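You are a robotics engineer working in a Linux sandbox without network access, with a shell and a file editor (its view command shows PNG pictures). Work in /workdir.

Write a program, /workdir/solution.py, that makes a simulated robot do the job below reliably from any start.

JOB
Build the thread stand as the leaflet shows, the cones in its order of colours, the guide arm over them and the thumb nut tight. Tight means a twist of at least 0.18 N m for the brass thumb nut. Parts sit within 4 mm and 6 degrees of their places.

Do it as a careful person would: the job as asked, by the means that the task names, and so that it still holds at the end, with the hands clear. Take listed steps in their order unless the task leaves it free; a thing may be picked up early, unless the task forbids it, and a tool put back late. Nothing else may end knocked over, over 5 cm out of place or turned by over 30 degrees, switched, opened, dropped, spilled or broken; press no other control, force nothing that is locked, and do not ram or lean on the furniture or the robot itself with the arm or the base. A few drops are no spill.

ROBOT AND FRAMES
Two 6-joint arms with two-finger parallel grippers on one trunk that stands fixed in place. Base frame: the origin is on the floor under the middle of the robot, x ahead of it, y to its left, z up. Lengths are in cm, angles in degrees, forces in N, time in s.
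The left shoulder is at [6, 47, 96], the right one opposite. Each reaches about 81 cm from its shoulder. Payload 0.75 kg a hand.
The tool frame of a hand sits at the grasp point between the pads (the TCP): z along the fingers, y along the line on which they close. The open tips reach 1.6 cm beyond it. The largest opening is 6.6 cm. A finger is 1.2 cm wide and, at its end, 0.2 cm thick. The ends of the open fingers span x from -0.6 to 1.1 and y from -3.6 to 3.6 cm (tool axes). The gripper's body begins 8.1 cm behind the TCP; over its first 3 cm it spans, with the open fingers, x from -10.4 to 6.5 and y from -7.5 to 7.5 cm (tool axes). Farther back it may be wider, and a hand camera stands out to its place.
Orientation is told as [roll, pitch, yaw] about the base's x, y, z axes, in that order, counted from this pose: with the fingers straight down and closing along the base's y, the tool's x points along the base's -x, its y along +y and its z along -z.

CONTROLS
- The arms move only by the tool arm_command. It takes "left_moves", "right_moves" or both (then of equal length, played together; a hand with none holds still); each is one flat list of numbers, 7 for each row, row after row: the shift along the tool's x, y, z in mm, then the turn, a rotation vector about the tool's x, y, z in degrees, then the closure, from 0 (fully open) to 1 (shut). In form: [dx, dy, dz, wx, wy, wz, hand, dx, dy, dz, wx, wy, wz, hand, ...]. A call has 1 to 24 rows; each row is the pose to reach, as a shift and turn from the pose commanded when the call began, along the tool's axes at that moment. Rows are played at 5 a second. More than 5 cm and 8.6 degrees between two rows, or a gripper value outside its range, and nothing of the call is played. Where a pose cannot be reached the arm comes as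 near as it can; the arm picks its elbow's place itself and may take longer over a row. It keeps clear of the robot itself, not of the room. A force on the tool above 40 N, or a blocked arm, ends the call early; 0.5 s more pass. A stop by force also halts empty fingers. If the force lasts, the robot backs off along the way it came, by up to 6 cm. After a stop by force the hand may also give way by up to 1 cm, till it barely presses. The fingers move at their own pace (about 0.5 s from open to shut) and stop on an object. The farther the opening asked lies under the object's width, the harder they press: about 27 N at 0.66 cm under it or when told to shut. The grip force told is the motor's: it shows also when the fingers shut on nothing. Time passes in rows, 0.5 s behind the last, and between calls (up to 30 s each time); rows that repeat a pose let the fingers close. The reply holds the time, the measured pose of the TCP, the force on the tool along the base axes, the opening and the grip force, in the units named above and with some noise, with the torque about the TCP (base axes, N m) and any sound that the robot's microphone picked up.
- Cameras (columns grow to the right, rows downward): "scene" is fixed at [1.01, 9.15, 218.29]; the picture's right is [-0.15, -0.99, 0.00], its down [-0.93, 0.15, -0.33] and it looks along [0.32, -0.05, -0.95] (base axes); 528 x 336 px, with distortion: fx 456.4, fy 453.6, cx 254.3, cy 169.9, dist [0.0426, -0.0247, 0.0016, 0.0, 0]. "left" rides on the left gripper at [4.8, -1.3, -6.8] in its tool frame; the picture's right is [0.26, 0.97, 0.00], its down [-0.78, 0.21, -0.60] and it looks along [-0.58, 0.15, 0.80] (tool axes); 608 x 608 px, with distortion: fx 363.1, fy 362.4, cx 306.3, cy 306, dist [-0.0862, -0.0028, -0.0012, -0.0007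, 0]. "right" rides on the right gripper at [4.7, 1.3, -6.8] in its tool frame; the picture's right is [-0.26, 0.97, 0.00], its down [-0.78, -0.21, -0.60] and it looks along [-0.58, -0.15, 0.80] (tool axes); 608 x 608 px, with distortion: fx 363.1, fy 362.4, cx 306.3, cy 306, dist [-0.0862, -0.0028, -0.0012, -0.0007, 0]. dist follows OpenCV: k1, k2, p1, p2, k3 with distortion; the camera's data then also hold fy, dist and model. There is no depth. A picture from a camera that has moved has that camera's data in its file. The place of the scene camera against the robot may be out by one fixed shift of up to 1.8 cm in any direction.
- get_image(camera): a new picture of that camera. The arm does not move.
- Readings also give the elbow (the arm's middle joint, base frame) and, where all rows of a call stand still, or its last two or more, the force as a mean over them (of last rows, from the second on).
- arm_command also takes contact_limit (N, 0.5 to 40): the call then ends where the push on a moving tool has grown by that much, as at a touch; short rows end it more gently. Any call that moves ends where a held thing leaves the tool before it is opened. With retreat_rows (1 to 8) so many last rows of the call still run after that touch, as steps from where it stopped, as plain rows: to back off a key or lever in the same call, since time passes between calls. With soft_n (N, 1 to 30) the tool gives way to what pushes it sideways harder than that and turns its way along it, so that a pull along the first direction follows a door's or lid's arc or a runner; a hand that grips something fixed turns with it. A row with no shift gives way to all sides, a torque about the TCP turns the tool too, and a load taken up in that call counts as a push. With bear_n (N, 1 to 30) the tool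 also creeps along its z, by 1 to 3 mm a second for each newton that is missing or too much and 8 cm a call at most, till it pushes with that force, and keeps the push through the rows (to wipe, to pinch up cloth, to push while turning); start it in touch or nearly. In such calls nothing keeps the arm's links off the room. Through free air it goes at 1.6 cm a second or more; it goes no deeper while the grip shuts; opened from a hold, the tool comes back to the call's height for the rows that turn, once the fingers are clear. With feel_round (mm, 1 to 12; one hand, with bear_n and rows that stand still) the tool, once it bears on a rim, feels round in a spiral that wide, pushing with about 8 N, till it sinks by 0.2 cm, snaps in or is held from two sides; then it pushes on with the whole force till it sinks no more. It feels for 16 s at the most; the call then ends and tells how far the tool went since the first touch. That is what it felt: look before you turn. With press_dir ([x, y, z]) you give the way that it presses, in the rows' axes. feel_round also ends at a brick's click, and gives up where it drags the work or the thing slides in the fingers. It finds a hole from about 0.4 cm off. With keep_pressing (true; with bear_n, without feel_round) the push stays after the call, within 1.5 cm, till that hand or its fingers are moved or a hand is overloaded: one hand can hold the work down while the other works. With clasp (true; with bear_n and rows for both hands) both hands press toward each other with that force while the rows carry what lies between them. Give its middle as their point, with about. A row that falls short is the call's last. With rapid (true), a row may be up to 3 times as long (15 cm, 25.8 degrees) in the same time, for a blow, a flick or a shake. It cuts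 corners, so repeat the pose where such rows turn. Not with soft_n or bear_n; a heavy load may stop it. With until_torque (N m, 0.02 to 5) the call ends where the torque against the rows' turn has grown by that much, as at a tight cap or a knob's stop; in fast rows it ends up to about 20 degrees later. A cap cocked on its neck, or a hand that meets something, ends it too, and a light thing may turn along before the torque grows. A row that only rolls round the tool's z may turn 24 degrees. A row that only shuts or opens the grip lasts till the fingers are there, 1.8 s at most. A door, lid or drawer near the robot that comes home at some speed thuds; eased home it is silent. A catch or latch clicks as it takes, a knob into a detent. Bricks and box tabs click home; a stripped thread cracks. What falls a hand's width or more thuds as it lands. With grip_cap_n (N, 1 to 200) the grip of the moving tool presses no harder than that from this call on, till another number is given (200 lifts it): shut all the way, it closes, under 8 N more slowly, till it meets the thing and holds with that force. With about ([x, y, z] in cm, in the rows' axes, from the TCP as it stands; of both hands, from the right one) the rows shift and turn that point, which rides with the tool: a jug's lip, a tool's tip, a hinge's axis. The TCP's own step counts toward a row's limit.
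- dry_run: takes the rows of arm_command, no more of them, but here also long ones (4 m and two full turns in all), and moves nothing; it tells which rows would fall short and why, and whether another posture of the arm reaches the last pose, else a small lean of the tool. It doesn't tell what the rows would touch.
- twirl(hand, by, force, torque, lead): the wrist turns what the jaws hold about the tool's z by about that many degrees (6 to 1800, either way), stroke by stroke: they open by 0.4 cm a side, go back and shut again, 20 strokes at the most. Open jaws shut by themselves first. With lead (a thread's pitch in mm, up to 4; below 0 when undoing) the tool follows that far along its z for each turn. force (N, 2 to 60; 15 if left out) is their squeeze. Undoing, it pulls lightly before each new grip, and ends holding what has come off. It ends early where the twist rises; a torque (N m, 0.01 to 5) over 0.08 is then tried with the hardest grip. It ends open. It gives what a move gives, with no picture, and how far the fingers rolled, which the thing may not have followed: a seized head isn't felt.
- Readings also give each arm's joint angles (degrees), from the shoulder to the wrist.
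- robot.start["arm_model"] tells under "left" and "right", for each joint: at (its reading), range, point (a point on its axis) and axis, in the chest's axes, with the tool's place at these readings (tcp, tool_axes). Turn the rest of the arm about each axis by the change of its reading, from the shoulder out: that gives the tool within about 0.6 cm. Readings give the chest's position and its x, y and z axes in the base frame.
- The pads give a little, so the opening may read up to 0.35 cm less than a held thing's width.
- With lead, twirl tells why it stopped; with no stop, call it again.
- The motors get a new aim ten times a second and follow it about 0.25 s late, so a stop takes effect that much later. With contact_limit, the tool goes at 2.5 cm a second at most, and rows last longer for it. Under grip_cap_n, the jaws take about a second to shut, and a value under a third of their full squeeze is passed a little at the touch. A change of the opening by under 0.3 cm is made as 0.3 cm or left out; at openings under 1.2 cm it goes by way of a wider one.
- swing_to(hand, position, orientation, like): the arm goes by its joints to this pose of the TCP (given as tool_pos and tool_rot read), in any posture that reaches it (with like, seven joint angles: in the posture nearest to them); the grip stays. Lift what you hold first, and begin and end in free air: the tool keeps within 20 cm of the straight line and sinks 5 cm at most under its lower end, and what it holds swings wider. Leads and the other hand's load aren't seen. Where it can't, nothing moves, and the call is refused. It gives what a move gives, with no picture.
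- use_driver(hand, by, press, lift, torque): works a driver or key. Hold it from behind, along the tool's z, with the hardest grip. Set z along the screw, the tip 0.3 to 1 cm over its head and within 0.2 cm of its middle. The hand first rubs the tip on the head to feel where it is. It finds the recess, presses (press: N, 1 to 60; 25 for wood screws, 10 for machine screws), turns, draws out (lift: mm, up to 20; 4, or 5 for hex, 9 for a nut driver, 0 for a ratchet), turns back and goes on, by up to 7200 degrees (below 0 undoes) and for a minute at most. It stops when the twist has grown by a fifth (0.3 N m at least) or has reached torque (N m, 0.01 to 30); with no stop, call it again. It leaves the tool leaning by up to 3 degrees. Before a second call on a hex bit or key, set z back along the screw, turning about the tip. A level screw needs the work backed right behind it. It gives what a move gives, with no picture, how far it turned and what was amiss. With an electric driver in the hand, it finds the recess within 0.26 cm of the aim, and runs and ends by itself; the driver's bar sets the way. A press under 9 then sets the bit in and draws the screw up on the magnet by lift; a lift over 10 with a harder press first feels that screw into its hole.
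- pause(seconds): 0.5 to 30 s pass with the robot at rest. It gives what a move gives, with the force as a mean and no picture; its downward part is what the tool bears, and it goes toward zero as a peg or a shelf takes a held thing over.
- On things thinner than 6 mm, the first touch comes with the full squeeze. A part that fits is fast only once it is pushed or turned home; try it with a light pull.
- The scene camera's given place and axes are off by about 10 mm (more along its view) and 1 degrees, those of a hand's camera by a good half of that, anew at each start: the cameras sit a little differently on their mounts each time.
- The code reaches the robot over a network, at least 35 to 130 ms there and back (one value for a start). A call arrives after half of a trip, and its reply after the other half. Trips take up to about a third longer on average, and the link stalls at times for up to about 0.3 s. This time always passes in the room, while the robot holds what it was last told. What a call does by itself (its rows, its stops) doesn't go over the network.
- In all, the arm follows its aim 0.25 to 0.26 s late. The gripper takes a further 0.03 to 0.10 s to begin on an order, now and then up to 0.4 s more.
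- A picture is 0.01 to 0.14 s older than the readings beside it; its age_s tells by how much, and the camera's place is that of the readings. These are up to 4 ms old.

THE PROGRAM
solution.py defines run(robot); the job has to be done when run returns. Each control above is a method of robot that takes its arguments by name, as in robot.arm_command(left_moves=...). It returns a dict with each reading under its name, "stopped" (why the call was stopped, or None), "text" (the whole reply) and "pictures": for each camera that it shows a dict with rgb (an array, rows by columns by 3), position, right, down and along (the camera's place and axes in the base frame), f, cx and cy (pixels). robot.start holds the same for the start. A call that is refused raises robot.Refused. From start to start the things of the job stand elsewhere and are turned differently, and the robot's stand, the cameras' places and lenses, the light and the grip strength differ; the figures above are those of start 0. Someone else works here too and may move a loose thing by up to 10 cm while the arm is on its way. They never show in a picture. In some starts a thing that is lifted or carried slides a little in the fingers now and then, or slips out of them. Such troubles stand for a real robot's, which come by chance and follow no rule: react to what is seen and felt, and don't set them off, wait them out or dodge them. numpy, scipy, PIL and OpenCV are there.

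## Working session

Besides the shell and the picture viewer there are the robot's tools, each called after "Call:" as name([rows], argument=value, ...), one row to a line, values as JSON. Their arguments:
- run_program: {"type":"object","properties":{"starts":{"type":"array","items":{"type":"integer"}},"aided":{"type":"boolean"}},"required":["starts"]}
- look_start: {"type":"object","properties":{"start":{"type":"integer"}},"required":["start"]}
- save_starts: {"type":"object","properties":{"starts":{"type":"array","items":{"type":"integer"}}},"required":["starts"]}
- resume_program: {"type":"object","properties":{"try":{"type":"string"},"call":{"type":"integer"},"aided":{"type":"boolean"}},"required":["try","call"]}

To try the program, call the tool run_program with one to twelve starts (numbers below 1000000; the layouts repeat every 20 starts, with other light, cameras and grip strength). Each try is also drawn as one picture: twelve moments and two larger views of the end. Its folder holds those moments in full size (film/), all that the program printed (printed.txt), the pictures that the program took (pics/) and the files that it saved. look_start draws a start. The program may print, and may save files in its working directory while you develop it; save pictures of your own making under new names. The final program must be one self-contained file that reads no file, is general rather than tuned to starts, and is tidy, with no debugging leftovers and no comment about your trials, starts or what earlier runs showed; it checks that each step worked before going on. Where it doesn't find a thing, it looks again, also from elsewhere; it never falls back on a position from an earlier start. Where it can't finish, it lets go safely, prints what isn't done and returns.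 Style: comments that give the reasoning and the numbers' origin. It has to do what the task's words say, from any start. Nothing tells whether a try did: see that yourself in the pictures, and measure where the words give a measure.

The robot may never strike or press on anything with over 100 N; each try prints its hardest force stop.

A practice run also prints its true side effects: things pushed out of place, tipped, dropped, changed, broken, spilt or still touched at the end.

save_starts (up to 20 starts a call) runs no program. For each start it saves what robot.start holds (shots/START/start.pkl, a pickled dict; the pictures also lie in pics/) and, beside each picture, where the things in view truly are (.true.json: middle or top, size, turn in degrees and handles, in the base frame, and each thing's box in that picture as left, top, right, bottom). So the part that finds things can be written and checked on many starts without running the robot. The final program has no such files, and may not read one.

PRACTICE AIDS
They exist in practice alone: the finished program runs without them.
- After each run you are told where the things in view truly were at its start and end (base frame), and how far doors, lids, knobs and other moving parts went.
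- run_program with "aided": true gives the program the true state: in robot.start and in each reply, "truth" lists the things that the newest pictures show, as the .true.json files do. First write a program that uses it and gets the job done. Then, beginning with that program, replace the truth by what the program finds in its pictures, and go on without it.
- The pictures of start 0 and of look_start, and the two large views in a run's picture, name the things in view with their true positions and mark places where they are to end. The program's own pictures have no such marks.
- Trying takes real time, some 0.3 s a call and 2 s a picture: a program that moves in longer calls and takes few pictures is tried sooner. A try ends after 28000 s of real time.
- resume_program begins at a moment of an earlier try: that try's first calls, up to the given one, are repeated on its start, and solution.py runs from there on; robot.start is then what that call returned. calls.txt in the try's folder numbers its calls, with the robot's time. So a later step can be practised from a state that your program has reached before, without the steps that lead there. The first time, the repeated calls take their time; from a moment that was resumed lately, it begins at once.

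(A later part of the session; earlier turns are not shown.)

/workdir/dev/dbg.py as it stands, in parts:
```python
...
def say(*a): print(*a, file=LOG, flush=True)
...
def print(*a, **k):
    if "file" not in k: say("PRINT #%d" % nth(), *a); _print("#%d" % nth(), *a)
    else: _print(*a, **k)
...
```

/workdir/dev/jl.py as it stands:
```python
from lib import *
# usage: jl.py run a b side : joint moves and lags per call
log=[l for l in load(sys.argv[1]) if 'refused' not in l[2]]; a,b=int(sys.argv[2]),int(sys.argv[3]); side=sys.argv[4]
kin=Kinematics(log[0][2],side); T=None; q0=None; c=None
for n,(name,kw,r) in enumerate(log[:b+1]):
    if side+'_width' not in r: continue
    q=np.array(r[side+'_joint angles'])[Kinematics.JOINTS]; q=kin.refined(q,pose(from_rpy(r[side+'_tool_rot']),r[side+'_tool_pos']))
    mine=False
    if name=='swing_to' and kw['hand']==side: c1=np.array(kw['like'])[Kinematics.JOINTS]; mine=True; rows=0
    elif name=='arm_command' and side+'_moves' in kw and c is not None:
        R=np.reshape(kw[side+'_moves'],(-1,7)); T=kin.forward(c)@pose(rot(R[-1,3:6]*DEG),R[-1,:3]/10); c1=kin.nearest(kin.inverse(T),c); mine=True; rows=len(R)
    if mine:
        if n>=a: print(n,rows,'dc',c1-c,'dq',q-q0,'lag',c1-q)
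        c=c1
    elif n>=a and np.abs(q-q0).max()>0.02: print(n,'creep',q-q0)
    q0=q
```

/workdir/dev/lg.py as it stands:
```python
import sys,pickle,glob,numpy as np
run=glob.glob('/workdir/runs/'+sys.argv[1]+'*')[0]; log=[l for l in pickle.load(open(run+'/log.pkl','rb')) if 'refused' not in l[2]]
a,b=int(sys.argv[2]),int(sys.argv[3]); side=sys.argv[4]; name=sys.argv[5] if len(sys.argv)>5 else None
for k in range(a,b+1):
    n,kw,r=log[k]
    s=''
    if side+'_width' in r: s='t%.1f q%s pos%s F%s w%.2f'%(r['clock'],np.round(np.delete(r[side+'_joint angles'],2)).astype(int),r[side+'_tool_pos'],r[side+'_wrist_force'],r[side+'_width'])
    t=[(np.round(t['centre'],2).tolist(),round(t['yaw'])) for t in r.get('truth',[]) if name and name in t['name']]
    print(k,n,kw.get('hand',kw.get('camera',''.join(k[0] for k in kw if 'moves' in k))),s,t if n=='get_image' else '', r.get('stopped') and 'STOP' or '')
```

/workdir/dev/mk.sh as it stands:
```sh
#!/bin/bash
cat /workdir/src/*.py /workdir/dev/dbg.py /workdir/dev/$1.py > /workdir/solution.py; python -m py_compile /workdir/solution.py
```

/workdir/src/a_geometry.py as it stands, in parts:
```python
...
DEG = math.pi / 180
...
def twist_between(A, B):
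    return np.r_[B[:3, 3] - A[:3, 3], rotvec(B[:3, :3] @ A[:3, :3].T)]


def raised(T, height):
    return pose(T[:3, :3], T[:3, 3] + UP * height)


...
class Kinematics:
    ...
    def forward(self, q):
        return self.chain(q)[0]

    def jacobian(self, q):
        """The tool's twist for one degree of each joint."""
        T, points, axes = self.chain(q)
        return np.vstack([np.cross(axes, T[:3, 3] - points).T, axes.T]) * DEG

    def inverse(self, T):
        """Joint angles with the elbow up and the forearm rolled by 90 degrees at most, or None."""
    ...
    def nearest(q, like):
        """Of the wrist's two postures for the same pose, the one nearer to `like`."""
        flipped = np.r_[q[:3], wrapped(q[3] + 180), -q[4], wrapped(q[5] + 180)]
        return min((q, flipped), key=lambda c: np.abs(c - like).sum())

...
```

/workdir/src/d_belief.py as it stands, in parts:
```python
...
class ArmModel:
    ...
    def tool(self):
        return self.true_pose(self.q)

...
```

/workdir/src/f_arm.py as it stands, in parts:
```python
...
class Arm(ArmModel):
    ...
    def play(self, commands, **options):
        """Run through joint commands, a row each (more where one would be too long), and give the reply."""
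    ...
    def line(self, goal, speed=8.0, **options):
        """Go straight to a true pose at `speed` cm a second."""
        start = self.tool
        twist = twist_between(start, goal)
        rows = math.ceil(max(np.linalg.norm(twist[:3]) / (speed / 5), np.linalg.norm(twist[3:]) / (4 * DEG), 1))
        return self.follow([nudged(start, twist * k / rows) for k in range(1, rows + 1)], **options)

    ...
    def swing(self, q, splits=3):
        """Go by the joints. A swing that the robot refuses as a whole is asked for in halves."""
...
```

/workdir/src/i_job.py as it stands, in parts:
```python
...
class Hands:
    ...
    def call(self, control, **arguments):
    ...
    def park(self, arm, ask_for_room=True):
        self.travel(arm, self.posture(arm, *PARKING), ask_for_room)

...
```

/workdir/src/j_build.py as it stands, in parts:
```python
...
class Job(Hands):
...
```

```bash
cd /workdir/dev; python - <<'E'
s=open('jl.py').read()
s=s.replace("c1=kin.nearest(kin.inverse(T),c); mine","c1=kin.nearest(kin.inverse(T),c)\n        for _ in range(4): c1=c1+np.linalg.solve(kin.jacobian(c1),twist_between(kin.forward(c1),T))\n        mine")
open('jl.py','w').write(s)
E
python jl.py 017_start53 534 635 right | cut -c1-170 | awk '{$1=$1};1'; python lg.py 017_start53 547 553 right | cut -c1-250
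```

```text
534 12 dc [ 6.49 24.77 -32.44 36.34 12.28 -55.78] dq [ 6.43 24.75 -32. 36.3 12.02 -56.33] lag [ 0.16 -0.23 -1.57 0.36 0.61 0.11]
537 3 dc [ 0.02 0.27 2.62 0.24 -1.94 -1.55] dq [ 0.02 0.79 0.82 0.25 -0.86 -1.27] lag [ 0.15 -0.75 0.23 0.34 -0.47 -0.17]
538 3 dc [-0. -2.59 0.15 -0. -0.12 -0.04] dq [-0.02 -0.06 0.65 0.15 -0.44 -0.39] lag [ 0.17 -3.29 -0.28 0.2 -0.15 0.18]
539 2 dc [-0. -0. -0.47 -0.33 0.3 0.47] dq [ 0.04 0.07 -0.42 -0.03 0.34 0.3 ] lag [ 0.13 -3.36 -0.33 -0.1 -0.19 0.34]
542 2 dc [-0.02 -0.02 0.52 0.13 -0.31 -0.54] dq [-0.01 -0.25 0.14 -0.02 -0.09 -0.1 ] lag [ 0.12 -3.13 0.04 0.05 -0.41 -0.11]
543 2 dc [-0. -0.06 0.06 0.32 0. 0. ] dq [-0. -0.02 -0.01 0. 0.01 0.01] lag [ 0.12 -3.17 0.11 0.37 -0.42 -0.12]
544 2 dc [-0. 0. -0. -0. 0. 0.] dq [ 0. -0.04 0.02 -0. 0. 0.01] lag [ 0.12 -3.13 0.09 0.37 -0.42 -0.13]
547 2 dc [-0.01 -0.01 0.05 0. 0. -0.06] dq [ 0.01 -0.15 0.08 -0.02 -0.03 -0.02] lag [ 0.09 -2.99 0.07 0.4 -0.39 -0.17]
548 3 dc [-0. 2.51 0.04 0.05 0. 0. ] dq [-0.02 -0.18 1.49 0.23 -0.82 -0.54] lag [ 0.11 -0.3 -1.38 0.22 0.44 0.38]
549 2 dc [-0. 0. -0.42 -0.33 0.18 0.35] dq [ 0.01 0.07 -0.09 0.03 0.02 0.01] lag [ 0.1 -0.37 -1.71 -0.14 0.6 0.72]
552 3 dc [-0.01 -2.48 -0.05 -0. 0.05 -0. ] dq [ 0.06 0.1 -0.47 -0.06 0.03 0.33] lag [ 0.04 -2.95 -1.3 -0.09 0.62 0.39]
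553 3 dc [-0. 2.49 -0.36 -0.03 0.28 0.01] dq [ 0.1 0.82 -2.21 -0.63 1.28 1.01] lag [-0.06 -1.27 0.56 0.51 -0.38 -0.61]
554 3 dc [-0.1 -2.46 0.75 0.35 -0.43 -0.36] dq [-0.03 -0.41 0.91 0.04 -0.31 -0.3 ] lag [-0.12 -3.32 0.4 0.82 -0.5 -0.66]
557 4 dc [ 0.09 -0.37 3.2 0.63 -2.35 -2.01] dq [ 0.04 -0.8 2.7 0.95 -1.97 -1.77] lag [-0.08 -2.89 0.9 0.5 -0.88 -0.9 ]
560 4 dc [-0.22 -0.45 1.95 1.03 -1.46 -1.55] dq [-0.16 -1.29 2.88 1.15 -2. -1.58] lag [-0.15 -2.05 -0.04 0.39 -0.33 -0.87]
563 5 dc [ 0. 1.92 -3.77 -1.01 2.51 2.91] dq [-0.18 0.22 -2.28 -0.35 1.82 1.56] lag [ 0.03 -0.36 -1.52 -0.27 0.35 0.49]
564 creep [-0.03 0.04 -0.11 0.01 0.05 0.01]
565 creep [-0.02 0.04 -0.08 0.03 -0.01 -0.06]
568 2 dc [-0.13 0.34 1.38 1.15 -0.06 -2.05] dq [-0.03 0.37 0.47 0.44 0.07 -1.39] lag [-0.02 -0.47 -0.42 0.41 0.19 -0.13]
569 2 dc [-0.1 -0. -0.92 0.03 0. 0.63] dq [ 0.01 0.19 -0.28 -0.02 0.25 0.21] lag [-0.13 -0.66 -1.07 0.46 -0.06 0.29]
570 3 dc [ 0. -2.59 -0.12 -0. -0.54 -0.58] dq [-0.01 -0.08 -0.2 0.04 -0.33 -0.26] lag [-0.12 -3.17 -0.99 0.42 -0.28 -0.03]
573 2 dc [-0. 0.13 0.62 0.13 0.59 0.48] dq [-0.02 -0.24 -0.03 0.3 0.2 -0.03] lag [-0.1 -2.8 -0.34 0.24 0.12 0.48]
574 3 dc [-0.06 2.53 -0.85 -0.39 -0. -0. ] dq [-0.06 0.22 -0.18 -0.25 0.02 0.17] lag [-0.1 -0.5 -1.01 0.1 0.09 0.31]
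575 2 dc [ 0. 0.03 -0.03 0.34 -0. -0.47] dq [-0.04 0.04 -0.09 0.02 0.11 -0.09] lag [-0.05 -0.5 -0.96 0.42 -0.02 -0.08]
578 3 dc [ 0.06 -2.33 0.58 0.09 0.16 0.46] dq [ 0.01 -0.02 0.22 0.26 -0.01 0.24] lag [ 0. -2.81 -0.59 0.26 0.16 0.14]
579 3 dc [-0. 2.44 -0.78 -0.29 0.02 -0.46] dq [ 0.01 0.29 -0.84 -0.28 0.36 -0.11] lag [-0.01 -0.66 -0.53 0.25 -0.18 -0.21]
580 3 dc [-0.1 -2.38 0.62 0.27 -0.44 -0. ] dq [-0.09 -0.4 1.1 0.1 -0.65 -0.55] lag [-0.03 -2.64 -1. 0.42 0.03 0.33]
583 3 dc [ 0.07 2.4 -0.53 0.11 0.42 0.36] dq [ 0. -0. -0.13 0.25 0.2 0.3 ] lag [ 0.04 -0.24 -1.4 0.28 0.25 0.39]
584 2 dc [ 0. -0. 0. 0. 0.1 0.05] dq [ 0.01 0.19 -0.25 -0.07 0.09 0.19] lag [ 0.03 -0.43 -1.14 0.35 0.26 0.26]
585 2 dc [ 0. 0.06 -0.14 -0.01 -0. -0.26] dq [-0.02 0.02 -0.03 0.07 0.02 -0.08] lag [ 0.05 -0.39 -1.25 0.27 0.25 0.08]
588 6 dc [-0.05 -2.26 2.89 0.72 -2.25 -1.73] dq [ 0.03 -0.19 1.38 0.38 -1.65 -1.16] lag [-0.03 -2.46 0.26 0.6 -0.36 -0.48]
591 4 dc [-0. 2.32 -3.76 -0.91 2.01 2.14] dq [ 0.01 0.18 -1.69 -0.21 0.79 1.09] lag [-0.04 -0.32 -1.82 -0.1 0.86 0.57]
592 2 dc [-0.13 0.39 0.24 0.73 0.53 0. ] dq [-0.02 0.16 -0.36 0.28 0.75 0.38] lag [-0.15 -0.09 -1.23 0.36 0.64 0.19]
593 2 dc [ 0. 0.17 -0.11 0.03 0.21 -0.52] dq [-0.13 0.87 -0.92 0.06 0.98 0.05] lag [-0.02 -0.79 -0.42 0.33 -0.12 -0.38]
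594 3 dc [ 0.11 -2.47 0.46 0. -0.5 -0. ] dq [-0.01 -0.05 0.35 0.17 -0.24 -0.44] lag [ 0.1 -3.2 -0.31 0.16 -0.38 0.06]
597 2 dc [-0.03 0.08 -0.02 -0.13 0.46 -0. ] dq [-0. -0.39 0.61 0.01 -0.18 -0.07] lag [ 0.07 -2.74 -0.94 0.02 0.25 0.13]
598 3 dc [ 0. 2.28 -0.3 -0. -0. 0.15] dq [ 0.01 -0.09 0.34 -0.05 -0.18 -0.2 ] lag [ 0.06 -0.37 -1.57 0.06 0.42 0.48]
599 2 dc [ 0. -0. 0. -0. -0. -0.] dq [-0.01 0.04 -0.07 0.06 0. -0.01] lag [ 0.07 -0.41 -1.5 0. 0.42 0.48]
602 3 dc [-0.01 -2.13 -0.29 -0.05 0.22 0.08] dq [ 0.02 0.12 -0.74 -0.35 0.4 0.19] lag [ 0.04 -2.65 -1.05 0.31 0.23 0.38]
603 3 dc [-0. 2.25 -0.09 0.14 0.03 0.05] dq [ 0.02 0.05 -0.2 -0.08 0.09 0.2 ] lag [ 0.02 -0.44 -0.94 0.52 0.17 0.22]
604 2 dc [ 0. -0. -0.01 -0. -0. -0.25] dq [ 0.01 0.01 -0.01 0. -0.01 0. ] lag [ 0.01 -0.45 -0.94 0.52 0.18 -0.03]
607 3 dc [-0.01 -2.06 -0.34 -0.05 0.26 0.3 ] dq [ 0.03 0.03 -0.27 0.05 0.32 0.3 ] lag [-0.03 -2.54 -1.01 0.42 0.12 -0.03]
608 3 dc [-0.1 2.2 0.01 -0. -0.44 -0.22] dq [-0.12 0.03 -0.1 0.19 -0.41 -0.54] lag [-0.02 -0.37 -0.89 0.22 0.08 0.29]
609 2 dc [ 0.1 -0.01 0.26 -0.06 0.41 0.09] dq [-0.02 0.33 -0.16 0.03 0.3 0.1 ] lag [ 0.1 -0.7 -0.48 0.13 0.19 0.28]
612 6 dc [-0.01 -2.16 2.61 0.67 -2.23 -1.74] dq [ 0. -0.83 2.53 0.54 -2.08 -1.17] lag [ 0.1 -2.03 -0.4 0.25 0.05 -0.29]
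615 4 dc [ 0. 1.87 -3.14 -0.51 1.7 1.85] dq [ 0.03 0.55 -2.97 -0.2 1.63 1.27] lag [ 0.07 -0.72 -0.57 -0.06 0.12 0.3 ]
616 4 dc [-0.44 -2.53 2.07 0.72 0.11 -1.21] dq [-0.27 -0.35 2.07 0.37 -0.17 -1.18] lag [-0.11 -2.9 -0.57 0.28 0.39 0.27]
617 2 dc [-0. -0.11 0.07 0.01 -0.01 -0.01] dq [-0.01 -0.04 0.03 0. 0.01 -0. ] lag [-0.09 -2.98 -0.53 0.29 0.37 0.27]
618 2 dc [-0. -0. 0. -0. -0. -0.] dq [-0. -0.03 0.01 -0. 0.02 0.01] lag [-0.09 -2.94 -0.54 0.29 0.35 0.26]
621 2 dc [ 0.08 0.1 -0.18 -0.07 0.16 0.01] dq [-0.03 -0.19 0.19 0. 0.01 -0.01] lag [ 0.02 -2.65 -0.92 0.22 0.51 0.28]
622 3 dc [-0. 2.15 -0.28 -0. -0. -0. ] dq [ 0.02 0.17 -0.42 -0.04 0.37 0.19] lag [-0.01 -0.67 -0.77 0.26 0.13 0.09]
625 3 dc [-0.01 -1.96 -0.18 -0.08 0.25 0.07] dq [-0.06 0.14 -0.99 0.05 0.7 0.35] lag [ 0.05 -2.77 0.04 0.13 -0.32 -0.19]
626 2 dc [-0. -0.01 0.01 -0. -0.28 0.07] dq [-0.04 0.01 -0.3 0.01 0.19 0.07] lag [ 0.09 -2.79 0.36 0.12 -0.8 -0.2 ]
627 2 dc [ 0. -0. 0. -0. -0. -0.] dq [ 0.02 0. -0.23 -0.04 0.06 0.09] lag [ 0.07 -2.79 0.6 0.15 -0.86 -0.29]
630 2 dc [-0.01 0.15 -0.32 -0.09 0.25 0.11] dq [-0. -0.06 -0.17 -0.03 0.03 0.05] lag [ 0.07 -2.58 0.45 0.1 -0.64 -0.23]
631 4 dc [ 0. 2.08 0.01 -0.04 -0. -0. ] dq [ 0. 0.45 0.01 -0.2 -0.06 -0.21] lag [ 0.07 -0.95 0.44 0.25 -0.58 -0.03]
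632 3 dc [ 0. -2.04 0.01 0.1 -0. -0.09] dq [-0. -0.1 0.49 0.01 -0.18 -0.22] lag [ 0.07 -2.89 -0.05 0.34 -0.4 0.1 ]
635 5 dc [ 0. 0.02 2.77 0.54 -1.97 -1.68] dq [-0.02 -0.65 2.59 0.68 -2.13 -1.6 ] lag [ 0.09 -2.22 0.13 0.2 -0.24 0.02]
547 arm_command r t1039.9 q[ 36  49  37  34  73 -61] pos[50.72, -0.67, 97.78] F[10.1, 7.8, -0.6] w1.11  
548 arm_command r t1041.4 q[ 36  49  38  35  72 -61] pos[50.65, -0.73, 97.15] F[5.6, 4.0, 2.3] w1.11  
549 arm_command r t1042.6 q[ 36  49  38  35  72 -61] pos[50.65, -0.71, 97.14] F[-5.7, -3.1, -0.5] w1.11  
550 get_image right  [] 
551 get_image left  [] 
552 arm_command r t1046.6 q[ 36  49  38  35  72 -61] pos[50.68, -0.62, 97.31] F[-0.9, -1.4, -5.3] w1.11  
553 arm_command r t1048.0 q[ 36  50  36  34  73 -60] pos[50.77, -0.54, 97.57] F[-14.3, -11.1, -4.5] w1.11  
```

```bash
cd /workdir/dev; cat > m9.py <<'E'
def main(robot):
    job = Job(robot); arm = job.arms[1]
    for a in job.arms: a.line(raised(a.tool, max(33 - a.tool[2, 3], 0.5)))
    job.park(job.arms[0])
    q0 = np.array([36, 44, 37, 34, 73, -61.])
    arm.swing(q0 - [10, 25, -30, 0, 0, 0]); arm.swing(q0)
    def go(dc, rows, rest=1, label=""):
        q = arm.q; c = arm.command
        r = arm.play([c + np.array(dc) * k / rows for k in range(1, rows + 1)] + [c + np.array(dc)] * rest)
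        F, M = np.array(r["right_wrist_force"]), np.array(r["right_torque"])
        J = arm.kin.jacobian(arm.q) / DEG; tau = J[:3].T @ F / 100 + J[3:].T @ M
        say("X", label, rows, "dc", np.array(dc), "dq", arm.q - q, "lag", arm.command - arm.q, "tau", tau)
    e = np.eye(6)
    go(-e[1] * 2.2, 8)
    for rows in (1, 2, 4, 8):
        for k in range(3):
            go(e[1] * 2.2, rows, label="sh"); go(-e[1] * 2.2, rows, label="sh")
        go(0 * e[1], 4, label="rest")
    for way in (1, -1, 1):
        for k in range(7): go(e[2] * 0.3 * way, 1, label="el")
    for way in (1, -1, 1):
        for k in range(6): go(e[4] * 0.15 * way, 1, label="wr")
    for way in (1, -1, 1):
        for k in range(5): go(e[0] * 0.1 * way, 1, label="yaw")
    for way in (1, -1, 1):
        for k in range(8): go(e[1] * 0.5 * way, 1, label="sh")
E
./mk.sh m9
```

```text
(no output)
```

Call:
run_program(starts=[53], aided=true)

```text
start 53: the program ran to its end; ended at 130 s after 112 calls; force stops 0; side effects: none; picture: runs/024_start53/film.png
truly, at the start (base frame, cm): spindle middle [50.0, -20.0, 79.3], turned -90.0 degrees; cone dish middle [32.3, 18.9, 74.8], turned -110.0 degrees; tapered sleeve middle [33.2, -10.7, 75.6], turned -5.0 degrees; overlock cone middle [45.8, 29.9, 79.0], turned -46.0 degrees; spindle middle [50.0, -24.5, 79.3], turned -90.0 degrees; cone dish middle [42.4, 19.2, 74.8], turned -98.0 degrees; tapered sleeve middle [51.2, -15.7, 75.6], turned -65.0 degrees; overlock cone middle [55.1, 30.9, 79.0], turned -98.0 degrees; spindle middle [50.0, -29.0, 79.3], turned -90.0 degrees; cone dish middle [50.7, 18.9, 74.8], turned -87.0 degrees; tapered sleeve middle [56.6, -23.9, 75.6], turned -29.0 degrees; overlock cone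 middle [32.6, 29.3, 79.0], turned 144.0 degrees; square mast middle [50.0, -34.5, 85.6], turned -90.0 degrees; thread guide arm middle [34.6, -27.4, 74.9], turned 72.0 degrees; brass thumb nut middle [31.4, -1.7, 74.7], turned 148.0 degrees; thread stand leaflet middle [64.7, 4.0, 87.3], turned -90.0 degrees
truly, at the end (base frame, cm): cone dish middle [32.3, 18.9, 74.8], turned -110.0 degrees; tapered sleeve middle [33.2, -10.7, 75.6], turned -5.0 degrees; overlock cone middle [45.8, 29.9, 79.0], turned -46.0 degrees; spindle middle [50.0, -24.5, 79.3], turned -90.0 degrees; cone dish middle [42.4, 19.2, 74.8], turned -98.0 degrees; overlock cone middle [55.1, 30.9, 79.0], turned -98.0 degrees; spindle middle [50.0, -29.0, 79.3], turned -90.0 degrees; cone dish middle [50.7, 18.9, 74.8], turned -87.0 degrees; overlock cone middle [32.6, 29.3, 79.0], turned 144.0 degrees; square mast middle [50.0, -34.5, 85.6], turned -90.0 degrees; thread guide arm middle [34.6, -27.4, 74.9], turned 72.0 degrees; brass thumb nut middle [31.4, -1.7, 74.7], turned 148.0 degrees; thread stand leaflet middle [64.7, 4.0, 87.3], turned -90.0 degrees
```

```bash
cd /workdir/runs/024_start53; python - <<'E'
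import re,numpy as np
for l in open('dbg.txt'):
    if l.startswith('X'):
        v=[np.array(x.split(),float) for x in re.findall(r'\[(.*?)\]',l)]
        j=[0,1,2,4]
        print(l[2:l.index('dc')],'dc %.2f'%v[0].sum(),'dq',*['%.2f'%x for x in v[1][j]],'| lag',*['%.2f'%x for x in v[2][j]],'| tau',*['%.2f'%x for x in v[3][j]])
E
```

```text
 8  dc -2.20 dq 0.08 -0.01 -0.23 0.10 | lag 0.10 -2.74 -0.44 -0.12 | tau -0.50 2.38 1.21 -0.10
sh 1  dc 2.20 dq 0.03 -0.16 0.72 -0.36 | lag 0.07 -0.38 -1.16 0.23 | tau -0.95 -0.61 -0.95 -0.83
sh 1  dc -2.20 dq -0.02 -0.10 0.36 -0.32 | lag 0.09 -2.48 -1.52 0.55 | tau -0.50 1.54 0.13 -0.90
sh 1  dc 2.20 dq 0.02 0.10 -0.39 0.39 | lag 0.07 -0.38 -1.13 0.16 | tau 1.32 1.11 2.69 2.67
sh 1  dc -2.20 dq 0.02 -0.14 -0.08 0.12 | lag 0.05 -2.44 -1.05 0.03 | tau -0.47 0.87 -0.05 -0.60
sh 1  dc 2.20 dq 0.01 0.05 -0.19 0.01 | lag 0.04 -0.30 -0.86 0.03 | tau 1.09 0.24 1.66 1.95
sh 1  dc -2.20 dq 0.11 0.03 -0.23 0.19 | lag -0.07 -2.52 -0.63 -0.17 | tau -0.15 2.28 1.81 0.75
rest 4  dc 0.00 dq 0.02 -0.05 -0.07 0.01 | lag -0.09 -2.47 -0.56 -0.18 | tau 0.61 1.99 1.15 0.14
sh 2  dc 2.20 dq 0.01 0.02 -0.09 0.06 | lag -0.10 -0.29 -0.48 -0.24 | tau 0.60 -0.21 0.73 1.18
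sh 2  dc -2.20 dq -0.02 0.09 -0.24 -0.03 | lag -0.09 -2.58 -0.24 -0.20 | tau 0.81 2.28 2.00 1.06
sh 2  dc 2.20 dq 0.01 -0.19 0.71 -0.49 | lag -0.10 -0.18 -0.95 0.28 | tau -0.46 -1.83 -1.74 -0.98
sh 2  dc -2.20 dq -0.02 0.04 -0.02 0.05 | lag -0.08 -2.42 -0.93 0.23 | tau 0.14 1.41 -0.22 -1.24
sh 2  dc 2.20 dq 0.02 0.15 -0.18 0.19 | lag -0.10 -0.37 -0.75 0.04 | tau 2.24 1.81 3.30 3.08
sh 2  dc -2.20 dq -0.05 0.01 -0.38 0.08 | lag -0.06 -2.58 -0.37 -0.04 | tau 0.44 2.97 2.33 1.01
rest 4  dc 0.00 dq 0.01 -0.01 -0.09 0.01 | lag -0.07 -2.57 -0.28 -0.05 | tau -0.36 2.08 1.54 0.53
sh 4  dc 2.20 dq 0.00 -0.10 0.19 -0.19 | lag -0.07 -0.27 -0.47 0.14 | tau -0.43 -1.85 -1.49 -0.64
sh 4  dc -2.20 dq -0.02 -0.01 0.11 0.20 | lag -0.05 -2.46 -0.58 -0.05 | tau -0.59 0.50 -0.86 -1.43
sh 4  dc 2.20 dq -0.02 0.14 0.05 -0.19 | lag -0.04 -0.41 -0.63 0.14 | tau 1.12 0.97 2.39 2.46
sh 4  dc -2.20 dq -0.00 -0.03 -0.18 0.18 | lag -0.03 -2.58 -0.44 -0.04 | tau 0.62 2.69 2.11 0.92
sh 4  dc 2.20 dq 0.00 0.03 0.19 -0.23 | lag -0.04 -0.41 -0.64 0.18 | tau -0.19 -0.94 0.07 0.68
sh 4  dc -2.20 dq -0.00 0.09 -0.48 0.43 | lag -0.03 -2.70 -0.16 -0.25 | tau -0.04 2.55 2.10 0.96
rest 4  dc 0.00 dq -0.01 -0.02 -0.09 0.03 | lag -0.02 -2.68 -0.06 -0.27 | tau -0.02 2.44 1.67 0.47
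sh 8  dc 2.20 dq -0.00 -0.13 0.49 -0.28 | lag -0.02 -0.34 -0.56 0.01 | tau 0.11 -1.80 -1.15 -0.22
sh 8  dc -2.20 dq -0.00 0.11 -0.52 0.43 | lag -0.02 -2.65 -0.03 -0.42 | tau 0.43 2.08 1.32 0.36
sh 8  dc 2.20 dq 0.00 0.02 0.52 -0.46 | lag -0.02 -0.48 -0.56 0.04 | tau 1.53 1.04 2.41 2.40
sh 8  dc -2.20 dq -0.01 -0.01 -0.29 0.41 | lag -0.01 -2.66 -0.27 -0.37 | tau 0.03 0.86 -0.32 -1.01
sh 8  dc 2.20 dq 0.02 -0.10 0.28 -0.32 | lag -0.03 -0.37 -0.55 -0.05 | tau -0.62 -2.17 -1.58 -0.56
sh 8  dc -2.20 dq -0.04 0.14 -0.41 0.28 | lag 0.01 -2.70 -0.14 -0.33 | tau 0.68 2.23 1.85 0.88
rest 4  dc 0.00 dq -0.02 -0.05 -0.10 0.04 | lag 0.03 -2.66 -0.04 -0.37 | tau 0.55 1.65 1.28 0.53
el 1  dc 0.30 dq 0.00 -0.17 0.67 -0.34 | lag 0.03 -2.49 -0.41 -0.04 | tau -2.18 -1.25 -3.33 -3.46
el 1  dc 0.30 dq 0.02 -0.01 0.16 -0.02 | lag 0.01 -2.48 -0.27 -0.02 | tau -0.17 0.08 -1.13 -1.60
el 1  dc 0.30 dq 0.02 -0.14 0.99 -0.24 | lag -0.01 -2.33 -0.96 0.22 | tau 0.07 1.03 -0.49 -1.22
el 1  dc 0.30 dq -0.02 0.06 -0.12 0.19 | lag 0.01 -2.39 -0.54 0.03 | tau -0.37 1.53 0.56 -0.39
el 1  dc 0.30 dq -0.00 -0.21 0.70 -0.20 | lag 0.01 -2.18 -0.94 0.22 | tau -1.95 -1.20 -3.30 -3.32
el 1  dc 0.30 dq 0.00 -0.03 0.08 -0.01 | lag 0.01 -2.14 -0.72 0.23 | tau -1.61 -1.23 -3.30 -3.40
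el 1  dc 0.30 dq 0.00 -0.07 0.70 -0.17 | lag 0.01 -2.07 -1.12 0.41 | tau -2.00 -0.85 -3.12 -3.28
el 1  dc -0.30 dq 0.00 0.09 -0.55 0.19 | lag 0.00 -2.16 -0.87 0.22 | tau 0.01 1.57 1.56 0.85
el 1  dc -0.30 dq -0.01 0.03 -0.53 0.28 | lag 0.01 -2.19 -0.64 -0.06 | tau 0.07 2.24 1.97 0.96
el 1  dc -0.30 dq 0.01 0.08 -0.72 0.21 | lag -0.00 -2.26 -0.22 -0.27 | tau -0.23 1.64 1.32 0.54
el 1  dc -0.30 dq 0.01 -0.05 0.16 -0.30 | lag -0.02 -2.21 -0.68 0.02 | tau 0.50 1.78 1.03 0.17
el 1  dc -0.30 dq 0.01 -0.03 -0.02 0.00 | lag -0.02 -2.19 -0.96 0.02 | tau 0.18 0.72 0.01 -0.41
el 1  dc -0.30 dq -0.00 -0.01 -0.50 0.08 | lag -0.02 -2.18 -0.76 -0.06 | tau -0.85 0.27 -0.98 -1.34
el 1  dc -0.30 dq -0.01 0.09 -0.47 0.10 | lag -0.01 -2.27 -0.59 -0.16 | tau 0.61 2.28 2.06 1.09
el 1  dc 0.30 dq 0.01 -0.13 0.20 -0.16 | lag -0.02 -2.14 -0.49 0.00 | tau -1.72 -0.63 -1.89 -1.98
el 1  dc 0.30 dq 0.01 -0.04 0.35 -0.05 | lag -0.04 -2.10 -0.54 0.06 | tau -1.40 -0.31 -1.84 -2.14
el 1  dc 0.30 dq 0.00 -0.09 0.78 -0.26 | lag -0.04 -2.01 -1.02 0.31 | tau -2.50 -1.35 -3.35 -3.37
el 1  dc 0.30 dq -0.01 -0.01 -0.02 0.01 | lag -0.03 -2.00 -0.70 0.31 | tau -1.07 0.54 -0.65 -1.26
el 1  dc 0.30 dq -0.00 -0.02 0.02 0.11 | lag -0.03 -1.98 -0.42 0.19 | tau -0.12 -0.05 -0.85 -1.13
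el 1  dc 0.30 dq -0.04 -0.15 0.77 -0.06 | lag 0.01 -1.83 -0.90 0.25 | tau -1.70 -1.01 -2.91 -2.93
el 1  dc 0.30 dq 0.00 0.08 0.05 0.18 | lag 0.01 -1.90 -0.65 0.07 | tau 0.71 1.77 1.51 0.72
wr 1  dc 0.15 dq -0.00 -0.07 0.09 -0.02 | lag 0.01 -1.83 -0.74 0.24 | tau -0.01 0.35 -0.72 -1.13
wr 1  dc 0.15 dq 0.01 -0.11 0.44 -0.09 | lag -0.00 -1.72 -1.18 0.47 | tau -1.98 -1.56 -3.30 -3.09
wr 1  dc 0.15 dq -0.01 -0.03 0.06 -0.02 | lag 0.00 -1.69 -1.24 0.65 | tau -1.13 -1.03 -2.74 -2.70
wr 1  dc 0.15 dq -0.04 0.08 -0.18 0.52 | lag 0.04 -1.77 -1.06 0.28 | tau -0.03 2.45 1.91 0.72
wr 1  dc 0.15 dq 0.05 -0.08 0.10 -0.04 | lag -0.02 -1.68 -1.16 0.46 | tau -0.99 0.13 -0.68 -0.97
wr 1  dc 0.15 dq 0.02 0.03 0.08 0.18 | lag -0.04 -1.71 -1.25 0.43 | tau 0.44 2.16 1.67 0.63
wr 1  dc -0.15 dq -0.02 0.02 -0.26 0.21 | lag -0.02 -1.73 -0.98 0.07 | tau 0.58 2.00 2.21 1.40
wr 1  dc -0.15 dq 0.04 0.05 -0.63 0.18 | lag -0.06 -1.78 -0.35 -0.26 | tau 0.39 2.17 2.54 1.73
wr 1  dc -0.15 dq -0.01 -0.17 0.79 -0.79 | lag -0.04 -1.61 -1.14 0.38 | tau -1.21 -1.41 -3.03 -2.78
wr 1  dc -0.15 dq 0.00 0.03 -0.10 0.06 | lag -0.05 -1.65 -1.04 0.17 | tau -0.52 0.14 -0.53 -0.66
wr 1  dc -0.15 dq -0.01 0.00 -0.02 -0.03 | lag -0.04 -1.65 -1.02 0.05 | tau -0.16 0.47 -0.07 -0.32
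wr 1  dc -0.15 dq 0.01 0.06 -0.48 0.08 | lag -0.04 -1.71 -0.54 -0.19 | tau 1.34 1.82 2.39 1.82
wr 1  dc 0.15 dq -0.01 0.00 -0.07 0.01 | lag -0.03 -1.72 -0.47 -0.05 | tau 0.05 1.92 2.33 1.62
wr 1  dc 0.15 dq -0.01 -0.09 0.17 -0.05 | lag -0.02 -1.63 -0.65 0.16 | tau -1.48 -1.53 -2.75 -2.48
wr 1  dc 0.15 dq 0.02 -0.03 0.06 -0.01 | lag -0.04 -1.59 -0.71 0.31 | tau -1.09 -1.26 -2.41 -2.18
wr 1  dc 0.15 dq -0.01 -0.04 0.25 -0.07 | lag -0.03 -1.55 -0.96 0.53 | tau -1.35 -1.70 -3.03 -2.65
wr 1  dc 0.15 dq -0.01 0.02 -0.07 0.26 | lag -0.03 -1.57 -0.89 0.42 | tau -0.46 0.63 0.14 -0.34
wr 1  dc 0.15 dq 0.02 -0.10 0.17 -0.06 | lag -0.05 -1.47 -1.06 0.63 | tau -1.36 -0.84 -2.53 -2.71
yaw 1  dc 0.10 dq 0.00 -0.01 0.08 -0.04 | lag 0.05 -1.46 -1.14 0.66 | tau -1.57 -1.16 -2.70 -2.69
yaw 1  dc 0.10 dq -0.00 0.04 -0.07 0.24 | lag 0.15 -1.51 -1.08 0.42 | tau -0.24 0.24 -0.41 -0.76
yaw 1  dc 0.10 dq 0.07 -0.05 0.05 0.04 | lag 0.18 -1.46 -1.13 0.38 | tau -0.79 -0.48 -1.78 -1.92
yaw 1  dc 0.10 dq 0.07 -0.09 0.32 -0.06 | lag 0.21 -1.37 -1.45 0.44 | tau -2.00 -1.55 -3.04 -2.78
yaw 1  dc 0.10 dq 0.10 0.01 -0.04 0.00 | lag 0.21 -1.38 -1.41 0.44 | tau -0.89 0.20 -0.80 -1.11
yaw 1  dc -0.10 dq 0.01 -0.00 -0.02 0.03 | lag 0.10 -1.38 -1.38 0.41 | tau -0.31 0.06 -0.94 -1.16
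yaw 1  dc -0.10 dq 0.01 -0.05 0.08 -0.06 | lag -0.01 -1.34 -1.46 0.47 | tau -1.14 0.17 -1.31 -1.77
yaw 1  dc -0.10 dq -0.06 0.06 -0.16 0.08 | lag -0.05 -1.39 -1.30 0.38 | tau 0.44 1.31 1.19 0.57
yaw 1  dc -0.10 dq -0.12 0.03 -0.07 0.06 | lag -0.03 -1.42 -1.23 0.32 | tau 0.91 1.56 1.56 0.89
yaw 1  dc -0.10 dq -0.07 -0.01 -0.04 0.08 | lag -0.06 -1.41 -1.19 0.24 | tau 0.97 1.84 1.95 1.18
yaw 1  dc 0.10 dq -0.01 -0.00 -0.05 0.08 | lag 0.05 -1.41 -1.14 0.16 | tau 0.62 1.39 1.90 1.40
yaw 1  dc 0.10 dq 0.02 0.01 -0.08 -0.02 | lag 0.13 -1.42 -1.06 0.18 | tau 0.91 1.79 2.33 1.68
yaw 1  dc 0.10 dq 0.00 -0.00 -0.04 0.04 | lag 0.23 -1.41 -1.02 0.14 | tau -0.42 1.05 1.24 0.82
yaw 1  dc 0.10 dq 0.07 0.02 -0.04 -0.03 | lag 0.26 -1.43 -0.98 0.17 | tau 0.06 1.96 2.15 1.40
yaw 1  dc 0.10 dq 0.12 -0.06 -0.00 -0.00 | lag 0.24 -1.37 -0.97 0.17 | tau 0.10 1.36 1.73 1.27
sh 1  dc 0.50 dq 0.01 -0.04 0.07 -0.07 | lag 0.23 -0.83 -1.04 0.24 | tau -0.56 -0.32 -0.49 -0.43
sh 1  dc 0.50 dq 0.19 -0.03 0.32 -0.24 | lag 0.04 -0.30 -1.37 0.48 | tau 0.23 0.03 0.23 0.25
sh 1  dc 0.50 dq 0.02 0.14 -0.04 -0.04 | lag 0.02 0.06 -1.33 0.51 | tau 0.63 0.51 1.49 1.44
sh 1  dc 0.50 dq 0.02 0.26 0.62 -0.33 | lag 0.00 0.30 -1.95 0.85 | tau 1.30 0.53 1.68 1.71
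sh 1  dc 0.50 dq -0.02 0.69 -0.09 0.12 | lag 0.02 0.11 -1.86 0.73 | tau 1.82 1.02 2.90 2.85
sh 1  dc 0.50 dq -0.01 0.38 0.01 -0.04 | lag 0.03 0.23 -1.86 0.76 | tau 1.28 0.85 2.14 2.09
sh 1  dc 0.50 dq -0.00 0.44 -0.04 0.09 | lag 0.03 0.29 -1.83 0.67 | tau 1.06 -0.01 0.98 1.29
sh 1  dc 0.50 dq 0.02 0.60 -0.09 0.02 | lag 0.01 0.19 -1.74 0.65 | tau 1.21 0.04 1.61 1.93
sh 1  dc -0.50 dq -0.01 0.13 -0.36 0.24 | lag 0.02 -0.44 -1.38 0.41 | tau -0.14 -1.09 -0.71 -0.09
sh 1  dc -0.50 dq -0.02 -0.02 0.08 -0.02 | lag 0.04 -0.92 -1.45 0.43 | tau -0.27 -0.26 -0.48 -0.37
sh 1  dc -0.50 dq 0.01 -0.04 0.17 -0.14 | lag 0.03 -1.38 -1.63 0.57 | tau -1.65 -0.95 -2.67 -2.62
sh 1  dc -0.50 dq -0.01 -0.02 0.02 0.02 | lag 0.04 -1.86 -1.64 0.56 | tau -1.51 0.14 -1.88 -2.35
sh 1  dc -0.50 dq 0.00 -0.37 0.11 -0.06 | lag 0.04 -1.99 -1.75 0.62 | tau -2.21 -0.55 -3.19 -3.53
sh 1  dc -0.50 dq 0.02 -0.29 0.00 0.01 | lag 0.02 -2.20 -1.75 0.61 | tau -0.62 0.55 -1.07 -1.67
sh 1  dc -0.50 dq -0.00 0.08 -0.80 0.51 | lag 0.02 -2.78 -0.96 0.09 | tau -0.09 2.60 1.56 0.19
sh 1  dc -0.50 dq -0.02 -0.42 -0.11 0.00 | lag 0.04 -2.87 -0.84 0.09 | tau 0.46 2.39 1.49 0.29
sh 1  dc 0.50 dq 0.00 -0.28 0.67 -0.57 | lag 0.03 -2.08 -1.51 0.66 | tau -2.76 -0.99 -3.44 -3.59
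sh 1  dc 0.50 dq 0.03 -0.06 0.12 -0.10 | lag 0.00 -1.52 -1.63 0.76 | tau -1.68 -0.21 -2.03 -2.37
sh 1  dc 0.50 dq 0.00 -0.01 0.40 -0.24 | lag 0.00 -1.00 -2.03 0.99 | tau -0.95 -0.53 -1.20 -1.17
sh 1  dc 0.50 dq -0.00 -0.00 0.10 -0.07 | lag 0.00 -0.50 -2.13 1.07 | tau 0.02 0.26 0.31 0.14
sh 1  dc 0.50 dq 0.01 0.14 -0.81 0.82 | lag -0.01 -0.14 -1.32 0.24 | tau 1.59 1.08 3.25 3.25
sh 1  dc 0.50 dq 0.01 0.82 -0.52 0.19 | lag -0.02 -0.46 -0.81 0.05 | tau 1.63 1.71 3.51 3.24
sh 1  dc 0.50 dq 0.01 -0.11 0.52 -0.49 | lag -0.03 0.16 -1.33 0.54 | tau 0.78 -0.60 0.27 0.66
sh 1  dc 0.50 dq -0.01 0.92 -0.18 0.33 | lag -0.02 -0.26 -1.14 0.21 | tau 1.83 1.62 3.59 3.40
```

```bash
cd /workdir/dev; cat > m9.py <<'E'
def main(robot):
    job = Job(robot); arm = job.arms[1]
    for a in job.arms: a.line(raised(a.tool, max(33 - a.tool[2, 3], 0.5)))
    job.park(job.arms[0])
    q0 = np.array([36, 44, 37, 0, 73, 0.])
    arm.swing(q0 - [10, 25, -30, 0, 0, 0]); arm.swing(q0)
    def series(label, calls):
        Q, F = [arm.q], []
        for rows in calls:
            r = job.call("arm_command", right_moves=[float(v) for row in rows for v in list(row) + [0] * (7 - len(row))])
            Q.append(arm.q); F.append(np.array(r["right_wrist_force"])[:2] @ [0.81, 0.59])
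        Q = np.array(Q) - Q[0]
        say("X", label); say("X  F", np.round(F)); say("X  el", Q[1:, 2]); say("X  sh", Q[1:, 1]); say("X  yaw", Q[1:, 0])
        if label == "still": say("X", r["text"])
    n = 16
    series("still", [[(0,)] * 2] * n)
    series("y 2mm", [[(0, 2 * (-1) ** k)] * 2 for k in range(n)])
    series("y .01mm", [[(0, .01 * (-1) ** k)] * 2 for k in range(n)])
    series("y .3mm one way", [[(0, .3)] * 2 for k in range(n)])
    series("roll 1", [[(0, 0, 0, 0, 0, (-1) ** k)] * 2 for k in range(n)])
    series("y 2mm one row", [[(0, 2 * (-1) ** k)] for k in range(n)])
    series("y 2mm 6 rows", [[(0, 2 * (-1) ** k)] * 6 for k in range(n)])
    series("y 20mm", [[(0, 20 * (-1) ** k)] * 3 for k in range(n)])
    series("there and back", [[(0, 2), (0, 0), (0, 0)] for k in range(n)])
E
./mk.sh m9
```

```text
(no output)
```

Call:
run_program(starts=[53])

```text
start 53: the program ran to its end; ended at 163 s after 149 calls; force stops 0; side effects: none; picture: runs/025_start53/film.png
truly, at the start (base frame, cm): spindle middle [50.0, -20.0, 79.3], turned -90.0 degrees; cone dish middle [32.3, 18.9, 74.8], turned -110.0 degrees; tapered sleeve middle [33.2, -10.7, 75.6], turned -5.0 degrees; overlock cone middle [45.8, 29.9, 79.0], turned -46.0 degrees; spindle middle [50.0, -24.5, 79.3], turned -90.0 degrees; cone dish middle [42.4, 19.2, 74.8], turned -98.0 degrees; tapered sleeve middle [51.2, -15.7, 75.6], turned -65.0 degrees; overlock cone middle [55.1, 30.9, 79.0], turned -98.0 degrees; spindle middle [50.0, -29.0, 79.3], turned -90.0 degrees; cone dish middle [50.7, 18.9, 74.8], turned -87.0 degrees; tapered sleeve middle [56.6, -23.9, 75.6], turned -29.0 degrees; overlock cone middle [32.6, 29.3, 79.0], turned 144.0 degrees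; square mast middle [50.0, -34.5, 85.6], turned -90.0 degrees; thread guide arm middle [34.6, -27.4, 74.9], turned 72.0 degrees; brass thumb nut middle [31.4, -1.7, 74.7], turned 148.0 degrees; thread stand leaflet middle [64.7, 4.0, 87.3], turned -90.0 degrees
truly, at the end (base frame, cm): cone dish middle [32.3, 18.9, 74.8], turned -110.0 degrees; tapered sleeve middle [33.2, -10.7, 75.6], turned -5.0 degrees; overlock cone middle [45.8, 29.9, 79.0], turned -46.0 degrees; spindle middle [50.0, -24.5, 79.3], turned -90.0 degrees; cone dish middle [42.4, 19.2, 74.8], turned -98.0 degrees; overlock cone middle [55.1, 30.9, 79.0], turned -98.0 degrees; spindle middle [50.0, -29.0, 79.3], turned -90.0 degrees; cone dish middle [50.7, 18.9, 74.8], turned -87.0 degrees; overlock cone middle [32.6, 29.3, 79.0], turned 144.0 degrees; square mast middle [50.0, -34.5, 85.6], turned -90.0 degrees; thread guide arm middle [34.6, -27.4, 74.9], turned 72.0 degrees; brass thumb nut middle [31.4, -1.7, 74.7], turned 148.0 degrees; thread stand leaflet middle [64.7, 4.0, 87.3], turned -90.0 degrees
```

```bash
cd /workdir/runs/025_start53; grep -A12 "^X" dbg.txt | grep -v "^   #" | cut -c1-220
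```

```text
X still
X  F [-16. -15. -14. -12. -11. -11.  -9.  -9.  -9.  -9.  -7.  -7.  -7.  -6.  -6.  -6.]
X  el [-0.27 -0.29 -0.39 -0.4  -0.41 -0.48 -0.49 -0.55 -0.55 -0.6  -0.61 -0.61 -0.61 -0.62 -0.65 -0.65]
X  sh [0.13 0.13 0.18 0.18 0.18 0.22 0.22 0.27 0.27 0.3  0.32 0.32 0.33 0.34 0.37 0.37]
X  yaw [0.   0.01 0.01 0.01 0.02 0.04 0.05 0.04 0.04 0.04 0.05 0.05 0.05 0.05 0.06 0.06]
X clock: 23.2
left_tool_pos: [21.97, 34.11, 107.98]
left_tool_rot: [-0.2, -0.3, -25.0]
left_wrist_force: [2.6, -1.7, 0.1]
left_mean force: [1.85, -2.23, 0.62]
left_torque: [0.08, 0.03, 0.04]
left_width: 6.59
left_grasp_force: 0.0
left_joint angles: [38.8, -29.2, 0.0, 113.8, 0.1, 95.2, 13.8]
left_elbow: [-1.39, 52.89, 125.1]
right_tool_pos: [57.53, -9.51, 100.17]
right_tool_rot: [-0.2, -26.4, 36.4]
right_wrist_force: [-4.6, -4.5, -0.3]
--
X y 2mm
X  F [ -2.   4.   2.   5.  -4.  -4. -12.   5.   7.  -4. -14. -12. -15.  -4.  -4.  -2.]
X  el [ 0.04  0.13  0.19  0.27  0.16  0.14  0.05  0.24  0.34  0.24  0.06  0.05 -0.06  0.05  0.06  0.06]
X  sh [ 0.   -0.02 -0.03 -0.04  0.03  0.05  0.11  0.02  0.01  0.07  0.16  0.16  0.2   0.14  0.15  0.16]
X  yaw [0.13 0.14 0.21 0.23 0.23 0.18 0.16 0.17 0.16 0.16 0.16 0.16 0.16 0.16 0.16 0.16]
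X y .01mm
X  F [-1. -2. -2. -3. -2. -2. -2. -3. -2. -2. -2. -1. -1. -1. -2. -2.]
X  el [ 0.01  0.01 -0.01 -0.02 -0.   -0.   -0.01  0.01  0.01 -0.02 -0.01  0.02  0.02  0.03  0.03  0.  ]
X  sh [0.01 0.02 0.04 0.05 0.05 0.05 0.07 0.07 0.07 0.09 0.1  0.09 0.1  0.11 0.11 0.13]
X  yaw [ 0.   -0.01 -0.01 -0.02 -0.03 -0.03 -0.03 -0.04 -0.04 -0.04 -0.04 -0.04 -0.05 -0.06 -0.06 -0.06]
X y .3mm one way
X  F [-1. -2.  8.  7.  6.  6. -4.  9. -4. -3. -2. -2.  8.  8.  7. -4.]
X  el [0.03 0.02 0.2  0.27 0.29 0.3  0.18 0.37 0.3  0.27 0.26 0.26 0.43 0.49 0.51 0.37]
X  sh [-0.    0.01 -0.06 -0.08 -0.07 -0.05  0.02 -0.06 -0.03 -0.01 -0.    0.   -0.06 -0.06 -0.06  0.01]
X  yaw [0.01 0.01 0.   0.02 0.03 0.03 0.11 0.11 0.19 0.19 0.21 0.21 0.3  0.32 0.32 0.32]
X roll 1
X  F [-13. -14.  10.  -7. -12.   2.  -5.  -2. -12.   0.  -1.  -1.   1.  -3. -15.   2.]
X  el [-0.29 -0.42  0.3   0.08 -0.07  0.15  0.07  0.08 -0.05  0.01  0.01  0.02  0.03  0.28 -0.31 -0.2 ]
X  sh [ 0.07  0.1  -0.11  0.    0.05 -0.01  0.03  0.02  0.04 -0.   -0.   -0.01 -0.   -0.02  0.14  0.05]
X  yaw [0.03 0.04 0.05 0.05 0.05 0.06 0.07 0.07 0.08 0.07 0.14 0.14 0.14 0.15 0.12 0.13]
X y 2mm one row
X  F [-6. -4. -7. -7. -4.  9. -5. -7. -9. -3. -3. -2. -4. -3.  1. 10.]
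X  el [-0.02 -0.08 -0.12 -0.18 -0.1   0.02 -0.12 -0.18 -0.17 -0.17 -0.18 -0.18 -0.18 -0.18 -0.1   0.02]
X  sh [ 0.01  0.04  0.05  0.08  0.03 -0.01  0.05  0.09  0.06  0.06  0.06  0.06  0.06  0.07  0.06  0.02]
X  yaw [ 0.    0.01 -0.    0.02  0.01  0.02  0.02  0.03  0.04  0.05  0.05  0.05  0.06  0.07  0.08  0.1 ]
X y 2mm 6 rows
X  F [ -3.  -4.  -7.  -8.   9.  -2.  -3.  -3.  -5.  -5.  -8.  -3. -11.   5.   7.  -2.]
X  el [-0.13 -0.2  -0.23 -0.35 -0.11 -0.11 -0.12 -0.18 -0.22 -0.3  -0.4  -0.35 -0.5  -0.3  -0.19 -0.27]
X  sh [0.07 0.09 0.1  0.13 0.04 0.06 0.07 0.1  0.11 0.15 0.19 0.16 0.22 0.14 0.11 0.16]
X  yaw [ 0.   -0.02 -0.   -0.03  0.01  0.01  0.02  0.01  0.02 -0.   -0.01 -0.03  0.   -0.01 -0.01 -0.03]
X y 20mm
X  F [-12.  -2.  -7.   7.  -1.  11. -14.  10.  -6.   8.  -9.  -5.  -6.  -2.   1.  -1.]
X  el [-0.14 -0.33 -0.23 -0.22  0.05  0.53 -0.05  0.4   0.46  0.36  0.36  0.16  0.31  0.09  0.36  0.08]
X  sh [-0.03  0.06  0.02  0.03 -0.05 -0.07  0.01 -0.06 -0.09 -0.05 -0.05  0.01 -0.07  0.03 -0.1   0.05]
X  yaw [ 1.94  0.08  1.89 -0.01  1.9   0.03  1.9  -0.01  1.81 -0.02  1.95  0.05  1.85  0.02  1.79 -0.04]
X there and back
X  F [ -5.  -9.  -6. -11.  -9.  -5.   9.  -2.  10.  -0.  -2.  -3.  -3.  -5.  -6.  -8.]
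X  el [-0.1  -0.12 -0.12 -0.24 -0.33 -0.32 -0.04 -0.19  0.03 -0.1  -0.1  -0.11 -0.13 -0.19 -0.21 -0.36]
X  sh [ 0.05  0.05  0.03  0.07  0.09  0.08 -0.01  0.06 -0.05  0.04  0.03  0.04  0.04  0.06  0.06  0.13]
X  yaw [-0.01 -0.   -0.01 -0.01 -0.01  0.    0.01  0.02  0.    0.    0.01  0.01  0.01  0.01  0.01  0.01]
END calls 149 pics 0 cpu 1
```

```bash
cd /workdir/dev; cat s7.py; sed -n 1,95p ../src/a_geometry.py | grep -A4 "^def \(nudged\|carried\|twist_between\|grip_axes\|spread\)"
```

```text
from lib import *
for tag in sys.argv[1:]:
    log=load(tag); start=log[0][2]; B=Belief(); arms={s:ArmModel(B,start,s) for s in('left','right')}
    def gap(ql,qr):
        a,b=arm_balls(arms['left'],ql,5),arm_balls(arms['right'],qr,5); d=np.linalg.norm(a[:,None,:3]-b[:,:3],axis=2)-a[:,3:]-b[:,3]
        i,j=np.unravel_index(d.argmin(),d.shape); return d.min(),i-len(a),j-len(b)
    n=0;ok=[]
    for name,kw,r in log[1:]:
        n+='refused' not in r
        if name=='swing_to':
            s=kw['hand']; o='left' if s=='right' else 'right'; q0=arms[s].q; q1=np.delete(kw['like'],2)
            g=min((gap(*([q0+u*(q1-q0),arms[o].q][::1 if s=='left' else -1])) for u in np.linspace(0,1,9)))
            if 'refused' in r: print(tag,n,s,'refused gap %.1f balls %d %d'%g,q0.round(),q1.round(),r['refused'][:30])
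            else: ok.append((round(g[0],1),int(g[1]),int(g[2])))
        if 'left_width' in r:
            for a in arms.values(): a.take_readings(r)
    print(tag,'accepted',[tuple(map(float,o)) for o in sorted(ok)[:6]])
def nudged(T, twist):
    return pose(rot(twist[3:]) @ T[:3, :3], T[:3, 3] + twist[:3])


def twist_between(A, B):
    return np.r_[B[:3, 3] - A[:3, 3], rotvec(B[:3, :3] @ A[:3, :3].T)]


def raised(T, height):
--
def carried(twists, lever):
    """The same twists (one a column), told about a point `lever` farther on."""
    return np.vstack([twists[:3] + np.cross(twists[3:].T, lever).T, twists[3:]])


--
def spread(shift, turn):
    """Covariance of a twist from its standard deviations in cm and degrees."""
    return np.diag(np.r_[np.broadcast_to(shift, 3), np.broadcast_to(turn, 3) * DEG] ** 2)


def grip_axes(heading, tilt):
    """Tool axes with level jaws, the fingers `tilt` degrees from straight down toward `heading`.

    The hand camera is then under the fingers, where it sees a held part's foot and the seat below."""
    return rz(heading) @ rot([0, -tilt * DEG, 0]) @ FINGERS_DOWN
```

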